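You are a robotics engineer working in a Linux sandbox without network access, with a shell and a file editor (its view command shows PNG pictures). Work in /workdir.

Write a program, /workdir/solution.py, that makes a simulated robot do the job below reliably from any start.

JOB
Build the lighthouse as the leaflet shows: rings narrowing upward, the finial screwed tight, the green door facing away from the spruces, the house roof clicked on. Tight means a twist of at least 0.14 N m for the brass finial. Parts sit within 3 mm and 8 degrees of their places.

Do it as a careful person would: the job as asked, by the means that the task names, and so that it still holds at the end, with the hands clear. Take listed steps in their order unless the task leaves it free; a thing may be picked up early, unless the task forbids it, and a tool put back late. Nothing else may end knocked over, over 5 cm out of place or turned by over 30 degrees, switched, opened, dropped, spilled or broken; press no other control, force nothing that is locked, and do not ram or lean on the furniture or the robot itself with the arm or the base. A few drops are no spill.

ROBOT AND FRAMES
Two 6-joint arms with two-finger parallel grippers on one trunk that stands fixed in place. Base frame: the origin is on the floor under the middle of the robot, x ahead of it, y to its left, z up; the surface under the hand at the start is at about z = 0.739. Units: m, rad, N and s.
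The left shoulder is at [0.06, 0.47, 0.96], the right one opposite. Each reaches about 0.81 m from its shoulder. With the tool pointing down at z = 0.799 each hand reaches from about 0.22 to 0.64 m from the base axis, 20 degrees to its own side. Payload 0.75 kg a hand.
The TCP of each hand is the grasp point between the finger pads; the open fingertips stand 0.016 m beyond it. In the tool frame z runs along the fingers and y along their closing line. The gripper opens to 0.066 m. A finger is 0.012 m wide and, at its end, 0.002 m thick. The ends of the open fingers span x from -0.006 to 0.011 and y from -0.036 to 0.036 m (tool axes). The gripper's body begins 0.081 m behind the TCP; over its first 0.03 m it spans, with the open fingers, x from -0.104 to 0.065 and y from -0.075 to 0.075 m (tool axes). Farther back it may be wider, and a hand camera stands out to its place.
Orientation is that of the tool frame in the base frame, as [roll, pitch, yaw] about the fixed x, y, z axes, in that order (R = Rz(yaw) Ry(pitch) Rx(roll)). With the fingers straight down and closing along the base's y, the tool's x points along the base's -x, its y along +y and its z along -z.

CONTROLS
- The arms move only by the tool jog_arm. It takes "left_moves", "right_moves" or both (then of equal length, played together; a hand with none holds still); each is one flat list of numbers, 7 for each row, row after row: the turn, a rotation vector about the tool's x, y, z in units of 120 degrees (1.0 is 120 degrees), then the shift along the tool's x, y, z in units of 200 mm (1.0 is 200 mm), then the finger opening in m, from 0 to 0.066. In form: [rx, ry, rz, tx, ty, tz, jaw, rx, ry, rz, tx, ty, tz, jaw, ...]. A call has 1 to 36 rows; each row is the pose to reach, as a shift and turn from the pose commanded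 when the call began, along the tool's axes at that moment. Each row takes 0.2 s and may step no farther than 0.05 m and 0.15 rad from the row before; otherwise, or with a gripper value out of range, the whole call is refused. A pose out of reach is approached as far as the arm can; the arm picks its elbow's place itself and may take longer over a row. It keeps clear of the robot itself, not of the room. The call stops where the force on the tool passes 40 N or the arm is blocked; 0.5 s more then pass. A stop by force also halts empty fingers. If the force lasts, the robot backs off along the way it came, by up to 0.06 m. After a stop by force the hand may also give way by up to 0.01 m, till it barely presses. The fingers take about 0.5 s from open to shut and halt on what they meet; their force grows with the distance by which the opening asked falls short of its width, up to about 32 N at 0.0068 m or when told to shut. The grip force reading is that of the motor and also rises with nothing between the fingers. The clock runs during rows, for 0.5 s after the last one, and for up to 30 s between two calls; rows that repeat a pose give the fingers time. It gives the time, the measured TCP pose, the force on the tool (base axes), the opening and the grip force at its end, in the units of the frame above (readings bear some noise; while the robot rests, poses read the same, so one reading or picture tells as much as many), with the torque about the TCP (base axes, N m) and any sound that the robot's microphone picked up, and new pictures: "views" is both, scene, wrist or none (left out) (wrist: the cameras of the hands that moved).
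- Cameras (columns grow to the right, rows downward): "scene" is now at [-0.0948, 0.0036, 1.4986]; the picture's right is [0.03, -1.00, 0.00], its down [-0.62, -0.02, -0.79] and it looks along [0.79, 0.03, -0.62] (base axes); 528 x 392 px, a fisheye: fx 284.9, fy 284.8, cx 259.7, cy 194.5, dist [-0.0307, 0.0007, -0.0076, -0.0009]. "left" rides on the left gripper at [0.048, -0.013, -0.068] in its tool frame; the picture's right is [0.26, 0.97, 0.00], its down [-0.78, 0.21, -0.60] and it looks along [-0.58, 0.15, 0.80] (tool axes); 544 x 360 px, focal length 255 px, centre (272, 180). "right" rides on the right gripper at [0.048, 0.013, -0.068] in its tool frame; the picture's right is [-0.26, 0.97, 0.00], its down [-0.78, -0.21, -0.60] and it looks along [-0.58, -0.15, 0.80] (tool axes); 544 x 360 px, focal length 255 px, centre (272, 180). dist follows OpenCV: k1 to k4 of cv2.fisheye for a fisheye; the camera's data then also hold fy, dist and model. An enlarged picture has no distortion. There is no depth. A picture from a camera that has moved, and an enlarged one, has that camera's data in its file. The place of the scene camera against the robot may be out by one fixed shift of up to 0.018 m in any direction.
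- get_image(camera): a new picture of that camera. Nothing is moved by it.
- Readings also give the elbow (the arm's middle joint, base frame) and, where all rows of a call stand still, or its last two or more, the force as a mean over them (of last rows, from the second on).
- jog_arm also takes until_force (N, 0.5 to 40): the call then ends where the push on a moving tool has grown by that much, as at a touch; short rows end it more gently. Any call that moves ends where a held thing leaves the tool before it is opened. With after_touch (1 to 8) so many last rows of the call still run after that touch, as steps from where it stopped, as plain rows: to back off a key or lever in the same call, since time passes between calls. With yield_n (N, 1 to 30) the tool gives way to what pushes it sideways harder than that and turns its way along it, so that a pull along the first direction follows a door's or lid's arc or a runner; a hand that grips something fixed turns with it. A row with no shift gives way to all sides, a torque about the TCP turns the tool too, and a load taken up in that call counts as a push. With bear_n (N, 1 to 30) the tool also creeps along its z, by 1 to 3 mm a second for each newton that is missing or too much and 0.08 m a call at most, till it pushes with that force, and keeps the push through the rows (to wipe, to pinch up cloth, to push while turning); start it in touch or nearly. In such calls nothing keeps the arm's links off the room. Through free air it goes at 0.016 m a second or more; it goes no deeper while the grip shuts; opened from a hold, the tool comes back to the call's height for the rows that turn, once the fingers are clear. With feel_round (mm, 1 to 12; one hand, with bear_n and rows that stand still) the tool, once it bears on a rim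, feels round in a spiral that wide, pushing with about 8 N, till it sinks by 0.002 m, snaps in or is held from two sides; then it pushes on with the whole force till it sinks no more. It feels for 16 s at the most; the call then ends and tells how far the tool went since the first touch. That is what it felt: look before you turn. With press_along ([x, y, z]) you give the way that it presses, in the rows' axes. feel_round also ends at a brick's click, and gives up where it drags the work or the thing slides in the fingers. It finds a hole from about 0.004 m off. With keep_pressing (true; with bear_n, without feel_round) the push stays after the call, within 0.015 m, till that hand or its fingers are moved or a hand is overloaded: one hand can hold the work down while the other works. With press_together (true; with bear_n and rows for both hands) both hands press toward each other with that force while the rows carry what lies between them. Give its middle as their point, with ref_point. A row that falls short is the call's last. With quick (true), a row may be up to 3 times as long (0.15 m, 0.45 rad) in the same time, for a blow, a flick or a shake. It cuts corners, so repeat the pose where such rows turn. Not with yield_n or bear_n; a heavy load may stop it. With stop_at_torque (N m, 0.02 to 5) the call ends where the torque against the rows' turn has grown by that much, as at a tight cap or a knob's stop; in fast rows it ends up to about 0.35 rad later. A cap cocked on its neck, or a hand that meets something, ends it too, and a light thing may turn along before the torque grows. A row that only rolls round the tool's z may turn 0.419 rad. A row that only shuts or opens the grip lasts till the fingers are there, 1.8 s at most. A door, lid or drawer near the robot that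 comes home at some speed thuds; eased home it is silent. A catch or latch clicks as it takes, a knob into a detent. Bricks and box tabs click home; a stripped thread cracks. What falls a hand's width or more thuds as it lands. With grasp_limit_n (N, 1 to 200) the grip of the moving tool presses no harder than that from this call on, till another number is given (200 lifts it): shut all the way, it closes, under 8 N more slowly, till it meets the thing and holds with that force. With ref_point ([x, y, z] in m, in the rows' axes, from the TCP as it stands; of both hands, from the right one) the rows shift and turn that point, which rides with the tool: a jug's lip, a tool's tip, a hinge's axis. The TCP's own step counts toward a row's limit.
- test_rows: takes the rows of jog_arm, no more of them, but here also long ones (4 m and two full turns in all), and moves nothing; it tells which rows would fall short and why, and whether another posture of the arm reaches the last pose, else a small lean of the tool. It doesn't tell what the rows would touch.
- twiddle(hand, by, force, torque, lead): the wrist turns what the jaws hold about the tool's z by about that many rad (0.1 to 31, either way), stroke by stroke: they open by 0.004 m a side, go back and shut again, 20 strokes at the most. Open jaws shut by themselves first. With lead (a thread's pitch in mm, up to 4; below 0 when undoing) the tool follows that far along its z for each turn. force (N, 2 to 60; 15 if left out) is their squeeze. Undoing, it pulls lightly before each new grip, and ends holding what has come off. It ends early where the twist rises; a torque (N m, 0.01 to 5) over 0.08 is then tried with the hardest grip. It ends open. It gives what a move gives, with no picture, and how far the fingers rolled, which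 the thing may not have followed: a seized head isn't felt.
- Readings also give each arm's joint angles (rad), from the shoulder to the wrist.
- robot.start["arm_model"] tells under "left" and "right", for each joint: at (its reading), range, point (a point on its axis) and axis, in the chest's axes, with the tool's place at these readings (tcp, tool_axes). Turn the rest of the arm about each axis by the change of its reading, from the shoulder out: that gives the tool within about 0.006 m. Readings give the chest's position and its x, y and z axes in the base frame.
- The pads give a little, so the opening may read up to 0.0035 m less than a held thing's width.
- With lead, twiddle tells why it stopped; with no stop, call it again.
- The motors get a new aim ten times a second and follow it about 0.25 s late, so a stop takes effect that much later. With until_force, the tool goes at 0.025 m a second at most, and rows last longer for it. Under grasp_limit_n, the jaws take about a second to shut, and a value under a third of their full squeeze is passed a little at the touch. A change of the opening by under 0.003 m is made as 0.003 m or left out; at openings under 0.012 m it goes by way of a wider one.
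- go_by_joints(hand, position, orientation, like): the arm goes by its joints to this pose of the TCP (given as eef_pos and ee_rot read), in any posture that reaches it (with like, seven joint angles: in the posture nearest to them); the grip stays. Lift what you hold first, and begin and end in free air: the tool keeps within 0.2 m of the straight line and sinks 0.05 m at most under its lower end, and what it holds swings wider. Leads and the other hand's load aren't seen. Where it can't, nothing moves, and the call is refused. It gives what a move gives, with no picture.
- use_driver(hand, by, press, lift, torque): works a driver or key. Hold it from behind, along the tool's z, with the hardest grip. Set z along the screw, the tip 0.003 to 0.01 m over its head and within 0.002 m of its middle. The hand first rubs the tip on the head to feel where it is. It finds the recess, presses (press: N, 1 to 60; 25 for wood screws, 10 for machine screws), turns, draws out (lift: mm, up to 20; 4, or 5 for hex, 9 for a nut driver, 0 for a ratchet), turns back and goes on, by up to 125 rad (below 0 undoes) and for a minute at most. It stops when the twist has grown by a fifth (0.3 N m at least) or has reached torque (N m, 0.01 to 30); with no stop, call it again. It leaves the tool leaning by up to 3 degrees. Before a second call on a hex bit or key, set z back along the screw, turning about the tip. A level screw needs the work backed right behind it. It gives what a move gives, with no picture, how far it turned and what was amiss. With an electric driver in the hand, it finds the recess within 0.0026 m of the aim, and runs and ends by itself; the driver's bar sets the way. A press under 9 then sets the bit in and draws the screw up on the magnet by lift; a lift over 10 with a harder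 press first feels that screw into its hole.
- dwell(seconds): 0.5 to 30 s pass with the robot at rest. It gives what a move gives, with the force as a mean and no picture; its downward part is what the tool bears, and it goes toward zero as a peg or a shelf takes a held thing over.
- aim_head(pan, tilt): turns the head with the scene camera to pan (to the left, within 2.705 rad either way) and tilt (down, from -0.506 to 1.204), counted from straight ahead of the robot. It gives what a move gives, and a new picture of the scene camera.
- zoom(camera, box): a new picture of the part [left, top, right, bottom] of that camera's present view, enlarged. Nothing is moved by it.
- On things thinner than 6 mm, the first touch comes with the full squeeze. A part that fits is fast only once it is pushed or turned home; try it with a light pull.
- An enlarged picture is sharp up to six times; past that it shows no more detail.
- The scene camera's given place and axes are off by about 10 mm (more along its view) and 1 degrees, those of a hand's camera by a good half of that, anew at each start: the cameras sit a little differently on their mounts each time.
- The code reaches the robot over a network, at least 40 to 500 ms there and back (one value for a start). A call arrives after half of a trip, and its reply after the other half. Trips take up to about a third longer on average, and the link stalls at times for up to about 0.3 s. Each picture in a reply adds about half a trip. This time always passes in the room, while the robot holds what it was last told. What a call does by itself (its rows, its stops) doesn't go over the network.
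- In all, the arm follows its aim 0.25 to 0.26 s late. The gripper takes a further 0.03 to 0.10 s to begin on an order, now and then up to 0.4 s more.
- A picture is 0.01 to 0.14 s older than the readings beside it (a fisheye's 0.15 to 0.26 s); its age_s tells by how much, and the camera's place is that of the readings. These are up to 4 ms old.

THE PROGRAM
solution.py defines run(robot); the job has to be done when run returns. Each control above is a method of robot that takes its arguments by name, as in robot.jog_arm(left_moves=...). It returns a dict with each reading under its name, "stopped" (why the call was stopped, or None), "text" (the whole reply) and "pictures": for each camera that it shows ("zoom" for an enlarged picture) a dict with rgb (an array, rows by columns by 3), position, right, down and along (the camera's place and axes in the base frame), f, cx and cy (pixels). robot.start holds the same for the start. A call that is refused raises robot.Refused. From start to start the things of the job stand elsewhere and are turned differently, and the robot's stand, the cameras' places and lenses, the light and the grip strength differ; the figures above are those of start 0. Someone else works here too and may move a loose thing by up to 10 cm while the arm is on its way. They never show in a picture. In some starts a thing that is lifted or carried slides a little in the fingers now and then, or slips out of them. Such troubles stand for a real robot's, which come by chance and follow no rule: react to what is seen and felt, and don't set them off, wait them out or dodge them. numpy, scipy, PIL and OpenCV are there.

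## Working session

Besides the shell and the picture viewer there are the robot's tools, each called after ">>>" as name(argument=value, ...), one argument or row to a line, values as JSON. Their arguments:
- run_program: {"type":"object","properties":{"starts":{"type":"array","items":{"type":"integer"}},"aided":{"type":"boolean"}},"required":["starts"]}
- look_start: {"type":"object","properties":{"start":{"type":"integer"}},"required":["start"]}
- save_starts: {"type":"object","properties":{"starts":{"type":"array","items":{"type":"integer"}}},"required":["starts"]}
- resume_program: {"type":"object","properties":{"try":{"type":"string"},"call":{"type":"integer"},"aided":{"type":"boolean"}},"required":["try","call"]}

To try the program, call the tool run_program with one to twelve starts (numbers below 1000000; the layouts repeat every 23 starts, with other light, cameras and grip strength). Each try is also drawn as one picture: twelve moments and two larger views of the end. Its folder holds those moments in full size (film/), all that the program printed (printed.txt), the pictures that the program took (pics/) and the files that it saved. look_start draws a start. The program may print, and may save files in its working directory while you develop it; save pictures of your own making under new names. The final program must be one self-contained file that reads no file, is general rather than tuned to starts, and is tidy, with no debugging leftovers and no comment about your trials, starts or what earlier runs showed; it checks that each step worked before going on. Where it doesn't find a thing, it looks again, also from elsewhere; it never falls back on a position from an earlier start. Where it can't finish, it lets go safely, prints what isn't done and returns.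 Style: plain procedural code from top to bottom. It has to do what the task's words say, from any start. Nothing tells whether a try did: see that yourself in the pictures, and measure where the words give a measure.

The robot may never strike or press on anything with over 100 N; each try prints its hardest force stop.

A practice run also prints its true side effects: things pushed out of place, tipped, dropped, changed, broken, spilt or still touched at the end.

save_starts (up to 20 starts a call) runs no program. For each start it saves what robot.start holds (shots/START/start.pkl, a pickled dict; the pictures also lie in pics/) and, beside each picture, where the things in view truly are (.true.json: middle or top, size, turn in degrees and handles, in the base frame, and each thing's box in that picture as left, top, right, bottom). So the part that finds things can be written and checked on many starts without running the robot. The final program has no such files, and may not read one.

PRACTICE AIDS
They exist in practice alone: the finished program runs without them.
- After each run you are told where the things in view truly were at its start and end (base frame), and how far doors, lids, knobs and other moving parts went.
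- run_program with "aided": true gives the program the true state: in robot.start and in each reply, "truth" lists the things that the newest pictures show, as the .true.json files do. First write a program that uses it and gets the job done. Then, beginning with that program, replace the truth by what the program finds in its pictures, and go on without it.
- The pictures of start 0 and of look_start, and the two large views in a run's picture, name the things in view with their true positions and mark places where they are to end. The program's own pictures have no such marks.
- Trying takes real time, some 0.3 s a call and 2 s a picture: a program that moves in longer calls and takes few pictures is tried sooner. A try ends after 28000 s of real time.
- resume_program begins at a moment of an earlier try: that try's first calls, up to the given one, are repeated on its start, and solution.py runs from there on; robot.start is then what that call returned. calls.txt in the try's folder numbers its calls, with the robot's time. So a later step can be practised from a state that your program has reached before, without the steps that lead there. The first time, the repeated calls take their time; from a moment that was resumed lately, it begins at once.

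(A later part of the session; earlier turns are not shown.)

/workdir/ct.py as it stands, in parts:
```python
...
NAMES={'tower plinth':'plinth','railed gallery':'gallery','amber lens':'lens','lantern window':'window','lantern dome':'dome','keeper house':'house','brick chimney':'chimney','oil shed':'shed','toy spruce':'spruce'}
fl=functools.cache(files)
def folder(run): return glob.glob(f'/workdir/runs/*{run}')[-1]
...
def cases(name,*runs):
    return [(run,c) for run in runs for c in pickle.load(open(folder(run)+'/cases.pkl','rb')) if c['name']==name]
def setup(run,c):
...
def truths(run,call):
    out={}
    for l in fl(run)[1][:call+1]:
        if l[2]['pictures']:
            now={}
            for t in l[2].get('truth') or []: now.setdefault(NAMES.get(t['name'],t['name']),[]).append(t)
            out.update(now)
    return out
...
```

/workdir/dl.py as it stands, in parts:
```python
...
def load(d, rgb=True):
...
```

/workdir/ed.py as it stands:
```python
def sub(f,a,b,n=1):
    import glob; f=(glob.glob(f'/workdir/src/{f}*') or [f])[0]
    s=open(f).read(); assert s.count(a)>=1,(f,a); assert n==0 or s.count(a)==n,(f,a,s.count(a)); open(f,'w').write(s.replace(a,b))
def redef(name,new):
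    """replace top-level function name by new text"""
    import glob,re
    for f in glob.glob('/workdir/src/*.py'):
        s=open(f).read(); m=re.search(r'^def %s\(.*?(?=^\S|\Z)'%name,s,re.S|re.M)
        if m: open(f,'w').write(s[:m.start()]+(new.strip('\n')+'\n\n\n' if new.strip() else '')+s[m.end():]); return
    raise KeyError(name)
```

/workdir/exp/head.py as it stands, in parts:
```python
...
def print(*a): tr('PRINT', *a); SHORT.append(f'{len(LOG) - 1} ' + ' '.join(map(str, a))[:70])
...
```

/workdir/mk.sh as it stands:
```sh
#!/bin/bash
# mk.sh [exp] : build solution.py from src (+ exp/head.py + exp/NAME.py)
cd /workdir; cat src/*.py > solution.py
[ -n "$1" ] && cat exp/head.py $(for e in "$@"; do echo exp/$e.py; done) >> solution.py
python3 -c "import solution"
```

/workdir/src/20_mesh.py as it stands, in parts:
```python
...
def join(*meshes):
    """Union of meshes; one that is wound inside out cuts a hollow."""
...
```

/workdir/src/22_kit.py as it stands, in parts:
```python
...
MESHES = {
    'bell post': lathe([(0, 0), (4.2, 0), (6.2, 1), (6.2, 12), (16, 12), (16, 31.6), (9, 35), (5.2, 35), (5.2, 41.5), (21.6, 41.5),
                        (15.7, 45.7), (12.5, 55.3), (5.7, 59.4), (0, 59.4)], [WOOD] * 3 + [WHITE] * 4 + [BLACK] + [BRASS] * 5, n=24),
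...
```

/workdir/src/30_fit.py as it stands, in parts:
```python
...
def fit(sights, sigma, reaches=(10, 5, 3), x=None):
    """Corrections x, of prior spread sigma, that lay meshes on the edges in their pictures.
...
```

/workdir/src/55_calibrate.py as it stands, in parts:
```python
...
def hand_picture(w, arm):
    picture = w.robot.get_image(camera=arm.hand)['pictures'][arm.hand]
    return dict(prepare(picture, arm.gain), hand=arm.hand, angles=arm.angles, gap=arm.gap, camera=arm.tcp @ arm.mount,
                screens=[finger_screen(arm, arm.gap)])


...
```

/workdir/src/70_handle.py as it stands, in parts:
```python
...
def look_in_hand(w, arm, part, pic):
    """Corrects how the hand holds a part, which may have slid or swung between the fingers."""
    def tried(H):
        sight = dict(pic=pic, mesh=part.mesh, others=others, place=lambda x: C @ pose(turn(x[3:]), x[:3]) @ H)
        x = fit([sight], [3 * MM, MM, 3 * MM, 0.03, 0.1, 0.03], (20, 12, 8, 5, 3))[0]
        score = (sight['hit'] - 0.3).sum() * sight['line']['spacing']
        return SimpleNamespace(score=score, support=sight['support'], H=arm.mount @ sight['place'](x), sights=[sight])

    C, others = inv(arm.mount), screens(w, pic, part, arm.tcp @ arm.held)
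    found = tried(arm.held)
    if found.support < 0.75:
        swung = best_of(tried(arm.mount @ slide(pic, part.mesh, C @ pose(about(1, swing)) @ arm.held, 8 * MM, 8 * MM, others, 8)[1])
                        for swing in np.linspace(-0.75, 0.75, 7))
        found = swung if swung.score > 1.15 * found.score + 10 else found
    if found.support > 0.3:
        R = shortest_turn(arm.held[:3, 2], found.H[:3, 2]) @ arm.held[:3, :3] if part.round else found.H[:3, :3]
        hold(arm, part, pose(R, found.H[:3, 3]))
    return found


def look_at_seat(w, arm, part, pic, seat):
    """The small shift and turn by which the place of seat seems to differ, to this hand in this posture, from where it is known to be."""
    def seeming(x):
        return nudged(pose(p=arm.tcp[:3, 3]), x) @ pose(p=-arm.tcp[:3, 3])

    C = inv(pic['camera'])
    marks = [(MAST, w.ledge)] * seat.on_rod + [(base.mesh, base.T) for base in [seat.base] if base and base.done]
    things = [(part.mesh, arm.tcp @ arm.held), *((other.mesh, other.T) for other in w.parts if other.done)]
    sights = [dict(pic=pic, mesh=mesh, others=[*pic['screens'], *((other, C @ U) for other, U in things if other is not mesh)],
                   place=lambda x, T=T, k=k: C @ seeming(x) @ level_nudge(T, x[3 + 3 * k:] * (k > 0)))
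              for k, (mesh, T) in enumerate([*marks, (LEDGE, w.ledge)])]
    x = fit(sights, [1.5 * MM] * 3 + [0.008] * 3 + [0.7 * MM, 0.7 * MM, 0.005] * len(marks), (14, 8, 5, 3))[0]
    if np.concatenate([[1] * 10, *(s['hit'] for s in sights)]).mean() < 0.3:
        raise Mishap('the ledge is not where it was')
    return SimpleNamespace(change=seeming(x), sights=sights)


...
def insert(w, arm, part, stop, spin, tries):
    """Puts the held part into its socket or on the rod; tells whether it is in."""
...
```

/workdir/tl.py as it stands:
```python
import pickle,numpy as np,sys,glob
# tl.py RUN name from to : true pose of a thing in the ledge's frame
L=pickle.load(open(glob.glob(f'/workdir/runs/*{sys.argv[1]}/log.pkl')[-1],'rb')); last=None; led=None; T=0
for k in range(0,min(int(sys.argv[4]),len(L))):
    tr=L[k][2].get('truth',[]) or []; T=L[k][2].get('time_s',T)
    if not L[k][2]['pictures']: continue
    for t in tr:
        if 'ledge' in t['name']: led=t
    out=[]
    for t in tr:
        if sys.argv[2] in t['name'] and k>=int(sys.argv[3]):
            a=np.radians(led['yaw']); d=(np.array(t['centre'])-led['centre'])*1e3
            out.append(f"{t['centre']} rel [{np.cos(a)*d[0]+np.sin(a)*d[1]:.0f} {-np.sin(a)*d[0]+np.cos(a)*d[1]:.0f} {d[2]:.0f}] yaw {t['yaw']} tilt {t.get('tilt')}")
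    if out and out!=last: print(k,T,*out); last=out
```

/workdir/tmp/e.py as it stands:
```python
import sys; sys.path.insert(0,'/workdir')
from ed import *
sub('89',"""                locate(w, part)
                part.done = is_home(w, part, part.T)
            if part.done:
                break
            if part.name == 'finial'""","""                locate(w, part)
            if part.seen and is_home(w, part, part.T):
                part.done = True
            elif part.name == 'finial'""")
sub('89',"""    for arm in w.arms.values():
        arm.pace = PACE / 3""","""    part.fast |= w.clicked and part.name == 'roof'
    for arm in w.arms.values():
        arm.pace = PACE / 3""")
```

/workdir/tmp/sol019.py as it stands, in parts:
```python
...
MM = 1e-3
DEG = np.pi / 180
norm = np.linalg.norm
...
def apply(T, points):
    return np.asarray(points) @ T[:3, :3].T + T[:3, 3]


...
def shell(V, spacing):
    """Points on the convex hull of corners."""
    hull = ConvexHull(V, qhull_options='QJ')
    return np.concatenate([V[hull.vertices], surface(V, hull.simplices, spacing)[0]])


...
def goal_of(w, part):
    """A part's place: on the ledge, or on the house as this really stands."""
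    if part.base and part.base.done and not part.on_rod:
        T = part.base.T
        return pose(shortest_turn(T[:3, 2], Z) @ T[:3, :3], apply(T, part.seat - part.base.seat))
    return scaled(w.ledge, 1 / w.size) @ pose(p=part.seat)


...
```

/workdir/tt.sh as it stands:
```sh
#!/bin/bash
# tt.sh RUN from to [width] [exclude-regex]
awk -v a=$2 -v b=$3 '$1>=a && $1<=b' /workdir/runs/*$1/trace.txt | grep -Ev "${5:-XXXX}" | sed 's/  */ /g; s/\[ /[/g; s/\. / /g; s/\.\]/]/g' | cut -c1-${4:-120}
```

```bash
cd /workdir && ./tt.sh 021_start8 529 683 110 "  on |appr|sits|grip 0.0[1-9]" | sed 's/rot \[[^]]*\]//'| awk '{$1=$1};1' | head -60; python3 tl.py 021_start8 "large red" 529 683 | awk 'NR%3==0' | head -30
```

```text
529 confirm True [0.91, 0.88]
529 ===== large red ring 1008s
529 plan large red ring 1.9 g0.5l45>45G0
532 inspect [-0.7 0 0.4] [0 0 -0.4] 0.96 tilt 0
532 plan large red ring 1.8 g0.5l45>45G0
538 grip 0.0 () gap 46.6 off [0.6 0.6 0.6] F [-2.6 2.5 1.6]
542 inhand [-0.5 0.6 1 ] [-1.7 4.6 -1.7] 0.78
542 seat [0.3 -0.3 1.2] [0 0 -0] [(11, 0.81), (0, 0.0), (85, 0.59)]
545 inhand [0.2 -0.4 -1.3] [1.1 -4.2 1.2] 0.89
545 seat [0.2 1.2 0.8] [-0.2 0 0 ] [(0, 0.0), (0, 0.0), (123, 0.72)]
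545 enter q [-0.86, 0.64, 1.02, -0.56, 1.02, -2.11] give 1.50
555 grip 0.0 (8,) gap 47.1 off [1.7 0.5 -2 ] F [2 -1.9 1.6]
556 let go [-0.5 0.2 3.9] F [2 -0.9 1.3] M [0.04, 0.03, -0.07] roll -0.025 gap 47.1 grip 8
559 plan large red ring 1.3 g0.0r52>52G0
564 inspect [0 0 -0.2] [0 0 0.5] 0.93 tilt 0
564 plan large red ring 1.3 g0.0r52>52G0
572 grip 0.0 () gap 50.8 off [-0.4 1 0.4] F [0.3 0.8 -0.9]
576 inhand [-0.1 -0.9 -1.1] [-1.6 0.8 -2.1] 0.77
576 seat [-0.6 -0.2 1.1] [-0.4 -0.3 -0.4] [(0, 0.0), (37, 0.46), (113, 0.62)]
578 inhand [0.1 0.1 -0.1] [-0.4 -0.4 -0.5] 0.83
578 seat [3.5 2.1 2.2] [-0 -0.3 -0.9] [(0, 0.0), (52, 0.23), (126, 0.65)]
578 enter q [1.19, 0.52, 1.35, -0.93, 1.36, -1.3] give 1.03
590 inhand [2.9 -0.1 -1.2] [-2.1 -31.2 0.2] 0.92
590 seat [1 0.3 2.7] [-0.2 0.3 0.3] [(4, 0.0), (72, 0.82), (126, 0.68)]
592 inhand [0.1 -0 -0.1] [-0.1 -1 -0.4] 0.90
592 seat [3.1 -0.1 4.1] [0.1 0.8 0.2] [(115, 0.94), (120, 0.76), (132, 0.79)]
592 enter q [1.28, 0.68, 1.47, -1.44, 1.54, -0.93] give 1.06
613 inhand [0 0 -0.1] [-0 -0.2 -0 ] 0.87
613 seat [3.4 0.7 3.6] [0.2 0.9 0.1] [(122, 0.95), (111, 0.75), (132, 0.8)]
615 inhand [0 -0 0] [0 0 0.1] 0.89
615 seat [3 0.6 3.9] [0.1 0.7 0 ] [(131, 0.94), (97, 0.7), (133, 0.8)]
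615 enter q [1.27, 0.68, 1.47, -1.48, 1.54, -0.92] give 1.07
644 grip 0.0 (8,) gap 46.9 off [2.2 -1.6 -2.6] F [-2.5 2.3 2.1]
645 let go [-0.7 1.3 1.5] F [-2.6 -2.5 3.2] M [-0.07, -0.08, -0.08] roll 0.033 gap 46.7 grip
647 ~ jog_arm heard: thud
648 plan large red ring 1.3 g0.0r52>52G0
650 inspect [0.7 0.1 -0 ] [0 0 1.5] 0.94 tilt 0
650 plan large red ring 1.3 g0.0r52>52G0
657 grip 0.0 () gap 47.4 off [3.5 -0.1 0.7] F [-0.7 -1.3 0.5]
661 inhand [-2.5 -0.5 -2.2] [0.3 -1 0.4] 0.88
661 seat [-0.4 0.9 2.2] [-0.1 -0.1 -0.1] [(0, 0.0), (10, 0.2), (113, 0.64)]
663 inhand [-0 -0 0] [0.1 -0 0.1] 0.90
663 seat [1.1 0.6 2.6] [-0 0.5 0.3] [(0, 0.0), (53, 0.79), (110, 0.7)]
663 enter q [1.2, 0.55, 1.31, -0.95, 1.4, -1.34] give 1.03
673 grip 0.0 (8,) gap 47.9 off [-0.6 -0.1 -0 ] F [-1.4 0.7 2 ]
674 let go [0.2 0.5 1.6] F [-3 -4.4 1.2] M [-0.12, -0.01, -0.13] roll 0.008 gap 47.9 grip
683 confirm True [0.92, 0.95]
683 ===== large white ring 1431s
683 plan large white ring 1.2 g0.0l21>52G0
545 1090.3 [0.391, -0.071, 0.98] rel [-73 29 132] yaw 97.0 tilt 5
578 1168.2 [0.391, -0.072, 0.979] rel [-72 29 131] yaw 98.0 tilt 1
613 1230.5 [0.394, -0.069, 0.971] rel [-72 31 123] yaw 102.0 tilt 1
661 1320.7 [0.376, -0.097, 1.018] rel [-61 -0 170] yaw 104.0 tilt 1
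```

```bash
cd /workdir && cat > tmp/s3.py <<'E'
import re,glob,numpy as np,sys
np.set_printoptions(precision=1,suppress=True,linewidth=200)
V=lambda s:[np.array(list(map(float,x.split()))) for x in re.findall(r'\[([-\d\. e]+)\]',s)]
rows=[]
for d in sorted(sum([glob.glob(f'runs/{p}*') for p in sys.argv[1].split(',')],[])):
    T=open(d+'/trace.txt').read().split('\n'); seats=[]; name=''; tries=0
    for i,l in enumerate(T):
        if '=====' in l: name=' '.join(l.split()[2:-1])
        if ' plan ' in l: plan=l.split()[-1]
        if ' seat [' in l: seats.append((V(l)[0],l[l.index('[('):]))
        if 'enter q' in l: tries=0; q0=float(l.split('[')[1].split(',')[0])
        if ' appr ' in l: tries+=1
        if 'grip 0.0 (8,)' in l:
            ons=[V(x)[0] for x in T[i-3:i] if '  on ' in x]; o=ons[-1]; R=np.array([[np.cos(q0),np.sin(q0)],[-np.sin(q0),np.cos(q0)]])
            rows.append((d[5:],l.split()[0],name,plan,tries,R@seats[-2][0][:2],R@seats[-1][0][:2],R@(seats[-1][0]+o)[:2],seats[-1][1]))
A,B,C=(np.array([r[k] for r in rows]) for k in (5,6,7))
print(len(rows),'true rms',np.sqrt((C**2).mean(0)),'mean',C.mean(0))
for n,E in (('first',A),('second',B),('mean',(A+B)/2),('.6 mean',.3*(A+B)),('.6 second',.6*B)): print(n,np.round(np.sqrt(((C-E)**2).mean(0)),2).tolist(),np.sort(np.linalg.norm(C-E,axis=1))[-6:])
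print(np.bincount([r[4] for r in rows]))
for r in rows:
    if r[4]>1 or np.linalg.norm(r[6])>2.2 or np.linalg.norm(r[6]-r[7])>2.2: print(*r)
E
python3 tmp/s3.py 019,020,021
```

```text
132 true rms [1.  1.2] mean [-0.   0.2]
first [1.39, 1.56] [4.8 5.7 7.2 7.9 8.1 8.1]
second [0.65, 0.75] [2.1 2.1 2.5 3.  3.4 3.8]
mean [0.8, 1.01] [2.9 3.3 3.6 3.8 4.4 5.6]
.6 mean [0.71, 0.99] [2.6 2.6 2.6 3.  3.8 6.5]
.6 second [0.55, 0.77] [1.7 1.8 1.9 2.3 3.1 5.1]
[  0 118   6   8]
019_start0 767 window g0.1r23>23G10 1 [ 5.9 -3. ] [-1.4  3.5] [-0.8  1.5] [(33, 0.47), (121, 0.73), (230, 0.62)]
019_start3 1301 small red ring g0.1l-23>-22G0 1 [1. 1.] [1.9 2.2] [2.2 1.7] [(73, 0.96), (33, 0.69), (109, 0.88)]
019_start3 1349 small white ring g0.1l-15>-15G0 1 [1.9 1.5] [2.7 1. ] [2.2 0.4] [(60, 0.67), (117, 0.8), (177, 0.41)]
019_start3 1438 lens g0.1r45>45G10 1 [3.6 0.1] [-2. -1.] [-2.  -1.1] [(4, 0.0), (94, 0.81), (190, 0.44)]
019_start3 1512 window g0.0r-53>-52G10 2 [-1. -1.] [-1.1 -1.2] [1.4 1.6] [(63, 0.98), (0, 0.0), (62, 0.99)]
019_start5 706 medium white ring g0.5l-30>-30G0 1 [ 4.3 -1.7] [ 3.7 -1.5] [ 2.4 -1.3] [(71, 0.9), (0, 0.0), (138, 0.89)]
019_start5 751 small red ring g0.5l-23>-23G0 1 [ 2.  -0.1] [ 2.6 -0.3] [ 2.2 -0.5] [(76, 0.84), (0, 0.0), (212, 0.85)]
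019_start5 798 small white ring g0.1l-15>-15G0 3 [1.3 0. ] [3.1 0.5] [ 2.  -0.3] [(64, 0.67), (95, 0.72), (132, 0.74)]
019_start7 580 medium red ring g0.5l-27>-53G0 3 [0. 0.] [-0.8  4.6] [0.2 7.9] [(86, 0.86), (0, 0.0), (49, 0.9)]
019_start7 755 lens g0.1r-30>-30G10 3 [3.5 1.6] [3.1 0.2] [ 1.  -0.1] [(78, 0.95), (124, 0.62), (79, 0.96)]
019_start7 797 window g0.0r38>38G10 2 [-0.4  0.6] [ 4.3 -0.5] [ 3.8 -0.3] [(27, 0.44), (124, 0.72), (166, 0.62)]
020_start4 760 small red ring g0.0l-14>-105G25 2 [-0.1 -0.8] [ 0.3 -1.2] [0.5 0. ] [(50, 0.95), (0, 0.0), (50, 0.95)]
020_start4 930 window g0.1r-8>-7G10 2 [-0.5  0.1] [-3.1  0.9] [-1.2  0.9] [(41, 0.41), (144, 0.69), (186, 0.62)]
020_start6 939 gallery g0.2l-22>-22G0 3 [0.9 0.6] [1.4 0.6] [ 0.4 -0.1] [(66, 0.96), (68, 0.58), (161, 0.96)]
021_start1 687 medium white ring g0.0l-2>-37G0 1 [ 1.5 -1.9] [ 0.9 -2. ] [ 0.5 -1.2] [(59, 0.97), (0, 0.0), (58, 0.99)]
021_start1 737 medium white ring g0.0r-38>-37G0 1 [-0.1 -1.8] [-1. -3.] [-0.9 -3.5] [(79, 0.98), (0, 0.0), (80, 0.98)]
021_start1 789 small red ring g0.0l6>-30G0 1 [ 2.4 -0. ] [ 1.1 -2.6] [ 1.1 -1.9] [(59, 0.97), (0, 0.0), (60, 0.97)]
021_start1 931 window g0.1r-38>-37G10 1 [2.3 0.3] [ 3.  -0.8] [ 2.5 -0.9] [(68, 0.92), (55, 0.6), (36, 0.92)]
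021_start10 1044 large white ring g0.1l45>45G0 2 [0.9 0.8] [-1.9  2.7] [0.2 0.6] [(0, 0.0), (9, 0.21), (120, 0.58)]
021_start10 1083 medium red ring g0.5l45>45G0 1 [0.2 1.1] [-1.5  2.7] [-1.4  0.2] [(0, 0.0), (18, 0.64), (119, 0.67)]
021_start10 1132 medium white ring g0.5l-22>-22G0 3 [2.1 1.2] [2.8 1.4] [2.1 0.8] [(86, 0.96), (28, 0.66), (263, 0.89)]
021_start10 1165 small red ring g0.0l-23>-22G0 1 [2.1 1.4] [1.9 1.8] [2.6 2.3] [(99, 0.97), (55, 0.57), (158, 0.86)]
021_start8 644 large red ring g0.0r52>52G0 3 [ 1.7 -3. ] [ 1.5 -2.7] [ 0.7 -1.2] [(131, 0.94), (97, 0.7), (133, 0.8)]
021_start8 830 small red ring g0.0l41>-52G0 3 [0. 0.] [-0.4  1. ] [-0.   0.8] [(85, 0.95), (0, 0.0), (41, 0.95)]
021_start8 904 gallery g0.3l-30>-30G0 3 [-0.6  0.5] [-0.2  0.7] [-0.3  0.8] [(72, 0.97), (44, 0.68), (120, 0.79)]
021_start8 1058 dome g0.4l-30>-30G0 2 [0.4 0.7] [-1.7  0.8] [-0.4  1.7] [(67, 0.88), (160, 0.77), (185, 0.75)]
```

```bash
cd /workdir && cat ct.py && sed -n '/^def fit(/,/^def [a-z]*(.*/p' src/30_fit.py && cat tmp/c7.py && cat par.sh
```

```text
# offline cases: for run,c in cases(name,*runs): w,arm,part=setup(run,c)
from hp import *
import functools
cv2.setNumThreads(1)
NAMES={'tower plinth':'plinth','railed gallery':'gallery','amber lens':'lens','lantern window':'window','lantern dome':'dome','keeper house':'house','brick chimney':'chimney','oil shed':'shed','toy spruce':'spruce'}
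fl=functools.cache(files)
def folder(run): return glob.glob(f'/workdir/runs/*{run}')[-1]
class Pics:
    class Refused(Exception): pass
    def __init__(s,run,k): s.F,s.L=fl(run); s.k=k
    def last(s): return next(l[2] for l in s.L[s.k::-1] if 'left_eef_pos' in l[2])
    def __getattr__(s,name):
        def f(**kw):
            if name not in ('zoom','get_image'): return dict(s.last(),stopped=None,text='')
            s.k+=1
            while s.L[s.k][0]!=name: s.k+=1
            r=dict(s.L[s.k][2]); r['pictures']={c:dict(p,rgb=np.array(Image.open(s.F[s.k]).convert('RGB'))) for c,p in r['pictures'].items()}; return r
        return f
@functools.cache
def base(run):
    d=folder(run); return restore(None,d,min(int(f.split('/w')[-1][:-4]) for f in glob.glob(d+'/w[0-9]*.pkl')))
@functools.lru_cache(4)
def scene(run,call):
    w=SimpleNamespace(**vars(base(run))); w.robot=Pics(run,call-11); return scene_picture(w)
def cases(name,*runs):
    return [(run,c) for run in runs for c in pickle.load(open(folder(run)+'/cases.pkl','rb')) if c['name']==name]
def setup(run,c):
    b=base(run); w=SimpleNamespace(**vars(b)); w.arms={h:SimpleNamespace(**vars(a)) for h,a in b.arms.items()}
    w.parts=[SimpleNamespace(**{**vars(p),**s,'missed':list(s['missed']),'seen':[]}) for p,s in zip(b.parts,c['parts'])]
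    for p in w.parts:
        if p.base: p.base=w.parts[[q is p.base for q in b.parts].index(True)]
    part=w.parts[c['part']]; part.seen=[scene(run,k) for k in c['parts'][c['part']]['seen'] if k and c['name'] in ('inspect',)]
    w.ledge,w.mats=c['ledge'],list(c['mats']); w.robot=Pics(run,c['call']); note(w,w.robot.last())
    if c['name'] in ('take','locate'): w.furniture=furniture(w)
    for h,a in w.arms.items(): a.held=c['held'][h]
    return w,w.arms.get(c['hand']),part
def truths(run,call):
    out={}
    for l in fl(run)[1][:call+1]:
        if l[2]['pictures']:
            now={}
            for t in l[2].get('truth') or []: now.setdefault(NAMES.get(t['name'],t['name']),[]).append(t)
            out.update(now)
    return out
def error(run,call,w,part,T):
    """position error in the ledge's terms, tilt error, yaw error"""
    tr=truths(run,call); led=tr['granite ledge'][0]
    if part.name not in tr: return None
    off=apply(w.ledge,(LEDGE['V'].min(0)*[1,1,0]+LEDGE['V'].max(0))/2)-led['centre']
    c=apply(T,(part.shell.min(0)+part.shell.max(0))/2)-off; t=min(tr[part.name],key=lambda t:norm(c-t['centre'])); d=(c-t['centre'])/MM
    if part.name=='spruce' and norm(d)>25: return None
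    n=360/len(part.turns); yaw=(np.arctan2(T[1,0],T[0,0])/DEG-t['yaw']+n/2)%n-n/2
    return np.array([*d,np.arccos(np.clip(T[2,2],-1,1))/DEG-t['tilt'],yaw*(not part.round and t['tilt']<30)])
def show(n=48,cols=8,name='/workdir/tmp/a.png'):
    ims=[cv2.imdecode(j,1) for _,t,j in S.IMS][:n]; sheet(ims,min(cols,len(ims)),name)
def fit(sights, sigma, reaches=(10, 5, 3), x=None):
    """Corrections x, of prior spread sigma, that lay meshes on the edges in their pictures.

    A sight holds pic, mesh, place (x -> pose in the camera's frame) and what may hide the mesh;
    it is given the support that its outline finds. Returns x and its covariance.
    """
    sigma = np.asarray(sigma, float)
    x = np.zeros(len(sigma)) if x is None else np.array(x, float)
    for reach in reaches:
        live = []
        for s in sights:
            T = s['place'](x)
            s['line'], s['support'] = outline(s['pic'], s['mesh'], T, s.get('others', ()), s.get('count', 250)), 0.0
            s['hit'] = np.zeros(len(s['line']['uv']))
            if len(s['hit']) >= 8:
                s['offset'], s['worth'] = find_edges(s['pic'], s['line'], reach * s.get('wider', 1))
                s['moves'] = np.zeros((12, len(x)))
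                for k in s.get('free', range(len(x))):
                    s['moves'][:, k] = (s['place'](x + 1e-6 * (np.arange(len(x)) == k)) - T)[:3].ravel() / 1e-6
                live.append(s)
        for slack in (0.6 * reach, 0.4 * reach, 0.25 * reach, 0.2 * reach):
            H, g = np.diag(sigma ** -2), -x / sigma ** 2
            for s in live:
                gap, weight, slope = match(s, s['place'](x), slack * s.get('wider', 1))
                J = slope @ s['moves']
                H, g = H + J.T @ (J * weight[:, None]), g + J.T @ (gap * weight)
            x = x + np.linalg.solve(H, g)
    return x, inv(H)


def filling(pic, mesh, T, others):
import sys; sys.path.insert(0,'/workdir')
from ct import *
name=sys.argv[1]
for run in sys.argv[2:]:
    out=[]; H=None; last=-99
    for _,c in cases('look_in_hand',run):
        if base(run).parts[c['part']].name==name:
            w,arm,part=setup(run,c); w.robot.k-=1
            if c['call']-last<26: arm.held=H
            else: out.append('| '+str(np.round(error(run,w.robot.k+1,w,part,arm.tcp@arm.held)[:4]).astype(int).tolist())+'>')
            f=S.look_in_hand(w,arm,part,hand_picture(w,arm)); H=arm.held; last=c['call']
            out.append(f"{f.support:.2f}"+str(np.round(error(run,w.robot.k,w,part,arm.tcp@arm.held)[:4]).astype(int).tolist()))
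    P(run[-8:],' '.join(out).replace(', ',','))
show()
#!/bin/bash
# par.sh script args... : run script on each arg, two at a time
export OMP_NUM_THREADS=1 OPENBLAS_NUM_THREADS=1
s=$1; shift; printf '%s\n' "$@" | xargs -P2 -n1 python3 $s
```

```bash
cd /workdir && python3 - <<'E'
from ed import *
sub('70','''    x = fit(sights, [1.5 * MM] * 3 + [0.008] * 3 + [0.7 * MM, 0.7 * MM, 0.005] * len(marks), (14, 8, 5, 3))[0]''','''    x = fit(sights, PRIOR[0] + PRIOR[1] * len(marks), (14, 8, 5, 3))[0]''')
E
./mk.sh full; cat hp.py | head -12; cat > tmp/s4.py <<'E'
import sys; sys.path.insert(0,'/workdir')
from ct import *
run=sys.argv[1]; T=open(folder(run)+'/trace.txt').read().split('\n')
ent={int(l.split()[0]) for a,l in zip(T,T[1:]) if 'enter q' in l and ' seat [' in a}
conf=[int(l.split()[0]) for l in T if 'confirm True' in l]
V={'old':([1.5*MM]*3+[.008]*3,[.7*MM,.7*MM,.005]),'a':([.7*MM]*3+[.004]*3,[.4*MM,.4*MM,.003]),'b':([.35*MM]*3+[.002]*3,[.2*MM,.2*MM,.0015]),'c':([.2*MM]*3+[.001]*3,[.1*MM,.1*MM,.001]),'d':([.35*MM,.35*MM,.7*MM]+[.002]*3,[.4*MM,.4*MM,.003]),'e':([.5*MM]*3+[.001]*3,[.2*MM,.2*MM,.0015])}
out=[]
for _,c in cases('look_in_hand',run):
    if c['call'] not in ent: continue
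    w,arm,part=setup(run,c); w.robot.k-=1
    later=[k for k in conf if k>c['call']]
    if not later or part.name in ('roof','finial','bell post','spruce'): continue
    now={NAMES.get(t['name'],t['name']):t for t in fl(run)[1][c['call']][2]['truth']}; end=truths(run,later[0])
    if part.name not in now or 'granite ledge' not in now: continue
    true=np.subtract(now[part.name]['centre'],end[part.name][0]['centre'])
    if norm(np.subtract(now['granite ledge']['centre'],end['granite ledge'][0]['centre']))>.0015 or norm(true[:2])>.02: continue
    pic=hand_picture(w,arm); S.look_in_hand(w,arm,part,pic); mid=(part.shell.min(0)+part.shell.max(0))/2
    r={'none':(apply(arm.tcp@arm.held-goal_of(w,part),mid)-true)/MM}
    for n,S.PRIOR in V.items():
        try: r[n]=(apply(arm.tcp@arm.held-S.look_at_seat(w,arm,part,pic,part).change@goal_of(w,part),mid)-true)/MM
        except Mishap: r[n]=r['none']
    out.append((run,c['call'],part.name,part.on_rod,r))
pickle.dump(out,open(f'tmp/s4_{run}.pkl','wb'))
E
cat > tmp/s5.py <<'E'
import pickle,glob,numpy as np
np.set_printoptions(precision=2,suppress=True,linewidth=200)
O=sum([pickle.load(open(f,'rb')) for f in sorted(glob.glob('tmp/s4_*.pkl'))],[])
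for rod in (0,1):
    for n in O[0][4]:
        E=np.array([o[4][n] for o in O if o[3]==rod]); print(rod,len(E),n,np.sqrt((E**2).mean(0)),np.round(np.median(np.linalg.norm(E[:,:2],axis=1)),2),np.sort(np.linalg.norm(E[:,:2],axis=1))[-8:].round(1))
for o in O:
    if max(np.linalg.norm(o[4][n][:2]) for n in ('old','b'))>2.7: print(*o[:3],*[(n,o[4][n].round(1).tolist()) for n in ('none','old','b')])
E
time ./par.sh tmp/s4.py 019_start{0,3,5,7} 020_start{2,4,6,9} 021_start{1,8,10,11}; python3 tmp/s5.py
```

```text
# hand picture of a call in a run: hp(run, call) -> w, arm, pic
import sys,glob,pickle,builtins
sys.path.insert(0,'/workdir')
from solution import *
import solution as S
from cp import files
from PIL import Image
P=builtins.print
S.tr=lambda *a:None
_c={}
def hp(run,call,wcall=None):
    d=glob.glob(f'/workdir/runs/*{run}')[-1]
0 47 none [1.12 1.09 1.68] 1.26 [2.1 2.1 2.2 2.4 2.6 2.7 2.7 2.8]
0 47 old [0.87 1.03 1.72] 1.19 [1.7 1.9 1.9 2.1 2.2 2.4 2.5 2.7]
0 47 a [0.86 0.99 1.77] 1.15 [1.8 1.9 1.9 2.  2.1 2.3 2.5 2.8]
0 47 b [0.89 1.   1.78] 1.03 [1.8 2.  2.  2.  2.2 2.3 2.5 2.9]
0 47 c [0.9  1.01 1.74] 1.16 [1.8 2.  2.  2.1 2.1 2.6 2.6 2.9]
0 47 d [0.88 0.99 1.79] 1.0 [1.8 2.  2.  2.1 2.2 2.4 2.5 2.8]
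0 47 e [0.89 0.99 1.8 ] 1.06 [1.8 2.  2.  2.  2.1 2.2 2.5 2.9]
1 139 none [1.11 0.97 1.44] 1.06 [2.8 2.9 3.  3.2 3.3 3.7 3.8 5.1]
1 139 old [1.33 1.15 2.05] 1.04 [2.8 3.2 3.3 3.7 4.9 5.4 6.4 9.3]
1 139 a [1.   0.8  1.63] 0.92 [2.4 2.4 2.5 2.5 2.6 3.  4.  5.4]
1 139 b [0.98 0.77 1.43] 0.88 [2.5 2.5 2.5 2.6 2.7 3.4 3.7 5.3]
1 139 c [1.   0.78 1.41] 0.88 [2.6 2.6 2.7 2.8 2.8 3.1 3.6 5.3]
1 139 d [0.98 0.78 1.57] 0.89 [2.3 2.4 2.4 2.5 2.6 3.7 4.  5.2]
1 139 e [0.98 0.78 1.47] 0.89 [2.3 2.4 2.5 2.6 2.7 3.6 3.7 5.3]
019_start0 757 window ('none', [-5.0, 0.9, -8.7]) ('old', [-2.1, -0.1, -11.6]) ('b', [-5.2, 0.7, -9.6])
019_start7 567 medium red ring ('none', [1.4, 1.1, -1.3]) ('old', [-2.0, -3.1, 2.0]) ('b', [0.9, 0.7, -0.2])
020_start2 963 window ('none', [-3.1, 2.2, -5.6]) ('old', [-1.7, 2.0, -9.1]) ('b', [-2.4, 2.8, -6.1])
020_start6 617 chimney ('none', [2.1, 1.7, -2.5]) ('old', [2.3, 1.4, -2.0]) ('b', [2.5, 1.4, -2.3])
020_start6 1023 window ('none', [-0.4, -0.3, 0.7]) ('old', [-5.3, 1.2, -2.0]) ('b', [-1.1, 0.2, 0.3])
021_start1 707 medium white ring ('none', [1.5, -2.5, -1.5]) ('old', [0.3, -3.2, 0.8]) ('b', [0.3, -0.9, -0.5])
021_start1 846 gallery ('none', [-1.2, 0.8, 0.7]) ('old', [-2.0, 1.9, 0.9]) ('b', [-1.3, 1.2, 0.8])
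021_start1 923 window ('none', [3.5, -1.6, -0.5]) ('old', [0.4, -2.4, 2.1]) ('b', [2.5, -1.0, -0.4])
021_start10 1071 medium red ring ('none', [-2.1, 0.7, -0.3]) ('old', [-3.2, -0.9, -0.1]) ('b', [-2.4, 0.6, -0.5])
021_start10 1294 window ('none', [-0.9, 0.1, 1.2]) ('old', [1.7, 6.2, 1.1]) ('b', [-0.8, -0.3, 0.2])
021_start8 578 large red ring ('none', [-0.3, 0.8, 1.4]) ('old', [-4.8, -1.1, -0.9]) ('b', [-0.5, 0.9, 0.5])
021_start8 962 window ('none', [-2.1, 0.9, 1.9]) ('old', [-9.0, 2.5, -0.5]) ('b', [-3.1, 1.3, 1.2])
real	0m43.906s
user	1m21.338s
sys	0m1.261s
```

```bash
cd /workdir && python3 - <<'E'
from ed import *
sub('70','''PRIOR[0] + PRIOR[1] * len(marks)''','''[0.4 * MM] * 3 + [0.002] * 3 + [0.25 * MM, 0.25 * MM, 0.002] * len(marks)''')
sub('70','''[3 * MM, MM, 3 * MM, 0.03, 0.1, 0.03]''','''PRIOR[0]''')
sub('70','''found = swung if swung.score > 1.15 * found.score + 10 else found''','''found = swung if swung.score > 1.15 * found.score + 10 and swung.support > min(PRIOR[1], found.support + 0.3) else found''')
E
./mk.sh full; cat > tmp/s4.py <<'E'
import sys; sys.path.insert(0,'/workdir')
from ct import *
run=sys.argv[1]; T=open(folder(run)+'/trace.txt').read().split('\n')
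ent={int(l.split()[0]) for a,l in zip(T,T[1:]) if 'enter q' in l and ' seat [' in a}
conf=[int(l.split()[0]) for l in T if 'confirm True' in l]; grips=[int(l.split()[0]) for l in T if 'grip 0.0 ()' in l]
o=np.array([3*MM,MM,3*MM,.03,.1,.03])
V={'old':(o,0),'new':(o,.8),'a':(o/2,.8),'b':(o/4,.8),'c':(o/[2,4,2,4,2,4],.8),'d':(o/[4,4,4,4,2,4],.8),'e':(o/[8,8,8,8,4,8],.8)}
out=[]; H={}; last=None
for _,c in cases('look_in_hand',run):
    w,arm,part=setup(run,c); w.robot.k-=1
    if part.name in ('roof','finial','bell post','spruce'): continue
    g=max(k for k in grips if k<c['call']); pic=hand_picture(w,arm); first=arm.held
    for n,S.PRIOR in V.items():
        arm.held=H[n] if g==last else first; S.look_in_hand(w,arm,part,pic); H[n]=arm.held
    last=g; later=[k for k in conf if k>c['call']]
    if not later or c['call'] not in ent: continue
    now={NAMES.get(t['name'],t['name']):t for t in fl(run)[1][c['call']][2]['truth']}; end=truths(run,later[0])
    if part.name not in now or 'granite ledge' not in now: continue
    true=np.subtract(now[part.name]['centre'],end[part.name][0]['centre'])
    if norm(np.subtract(now['granite ledge']['centre'],end['granite ledge'][0]['centre']))>.0015 or norm(true[:2])>.02: continue
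    mid=(part.shell.min(0)+part.shell.max(0))/2; G=S.look_at_seat(w,arm,part,pic,part).change@goal_of(w,part)
    out.append((run,c['call'],part.name,part.on_rod,{n:np.append((apply(arm.tcp@H[n]-G,mid)-true)/MM,np.arccos(min(1,(arm.tcp@H[n])[2,2]))/DEG-min(now[part.name]['tilt'],180-now[part.name]['tilt'])) for n in V}))
pickle.dump(out,open(f'tmp/s4_{run}.pkl','wb'))
E
sed -i "s/for n in ('none','old','b')/for n in ('old','b','d')/; s/\[:2\]) for n in ('old','b'))>2.7/*[1,1,.6,.4]) for n in ('old','b'))>3.7/" tmp/s5.py
time ./par.sh tmp/s4.py 019_start{0,3,5,7} 020_start{2,4,6,9} 021_start{1,8,10,11}; python3 tmp/s5.py
```

```text
0 47 old [0.87 1.   1.66 0.99] 1.01 [1.8 2.  2.  2.1 2.2 2.3 2.3 2.8]
0 47 new [0.87 0.96 1.62 0.92] 0.99 [1.7 1.8 2.  2.  2.1 2.3 2.3 2.8]
0 47 a [0.86 0.88 1.42 0.89] 0.95 [1.7 1.7 1.7 1.8 2.  2.2 2.3 2.8]
0 47 b [0.8  0.82 1.21 0.87] 0.91 [1.5 1.6 1.6 1.7 1.8 2.1 2.2 2.5]
0 47 c [0.83 0.83 1.31 0.85] 0.98 [1.5 1.6 1.7 1.7 1.8 2.  2.3 2.7]
0 47 d [0.83 0.82 1.18 0.9 ] 0.99 [1.5 1.6 1.6 1.7 1.8 2.1 2.2 2.6]
0 47 e [0.82 0.78 1.08 1.21] 0.98 [1.5 1.5 1.6 1.8 1.8 2.  2.1 2.2]
1 139 old [0.9  0.75 0.76 1.4 ] 0.87 [2.3 2.4 2.4 2.5 2.5 2.7 3.  4. ]
1 139 new [0.9  0.74 1.04 1.23] 0.87 [2.3 2.3 2.4 2.4 2.5 2.5 2.7 4. ]
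1 139 a [0.87 0.71 0.89 1.04] 0.85 [2.  2.  2.3 2.4 2.5 2.5 2.7 4. ]
1 139 b [0.88 0.72 0.73 0.75] 0.85 [2.  2.  2.3 2.5 2.5 2.5 2.7 4.3]
1 139 c [0.88 0.75 0.98 1.05] 0.85 [2.1 2.4 2.5 2.5 2.6 2.7 3.5 3.9]
1 139 d [0.86 0.71 0.74 1.05] 0.88 [2.  2.  2.3 2.4 2.5 2.5 2.7 3.9]
1 139 e [0.87 0.77 1.04 5.62] 0.84 [2.  2.2 2.3 2.5 2.5 2.7 3.4 4.1]
019_start7 781 window ('old', [0.6, 3.0, -1.6, 9.3]) ('b', [-0.9, 1.3, -0.6, -0.5]) ('d', [-0.9, 1.3, -0.6, -0.5])
020_start2 532 chimney ('old', [0.0, 2.3, -4.8, -1.8]) ('b', [0.5, 0.4, -1.5, 0.7]) ('d', [1.3, -0.3, 0.6, 1.4])
021_start8 962 window ('old', [-3.8, 1.0, 1.1, -0.8]) ('b', [-4.1, 1.2, 0.5, -0.6]) ('d', [-3.7, 1.0, 1.2, -0.9])
real	1m48.459s
user	3m25.685s
sys	0m4.906s
```

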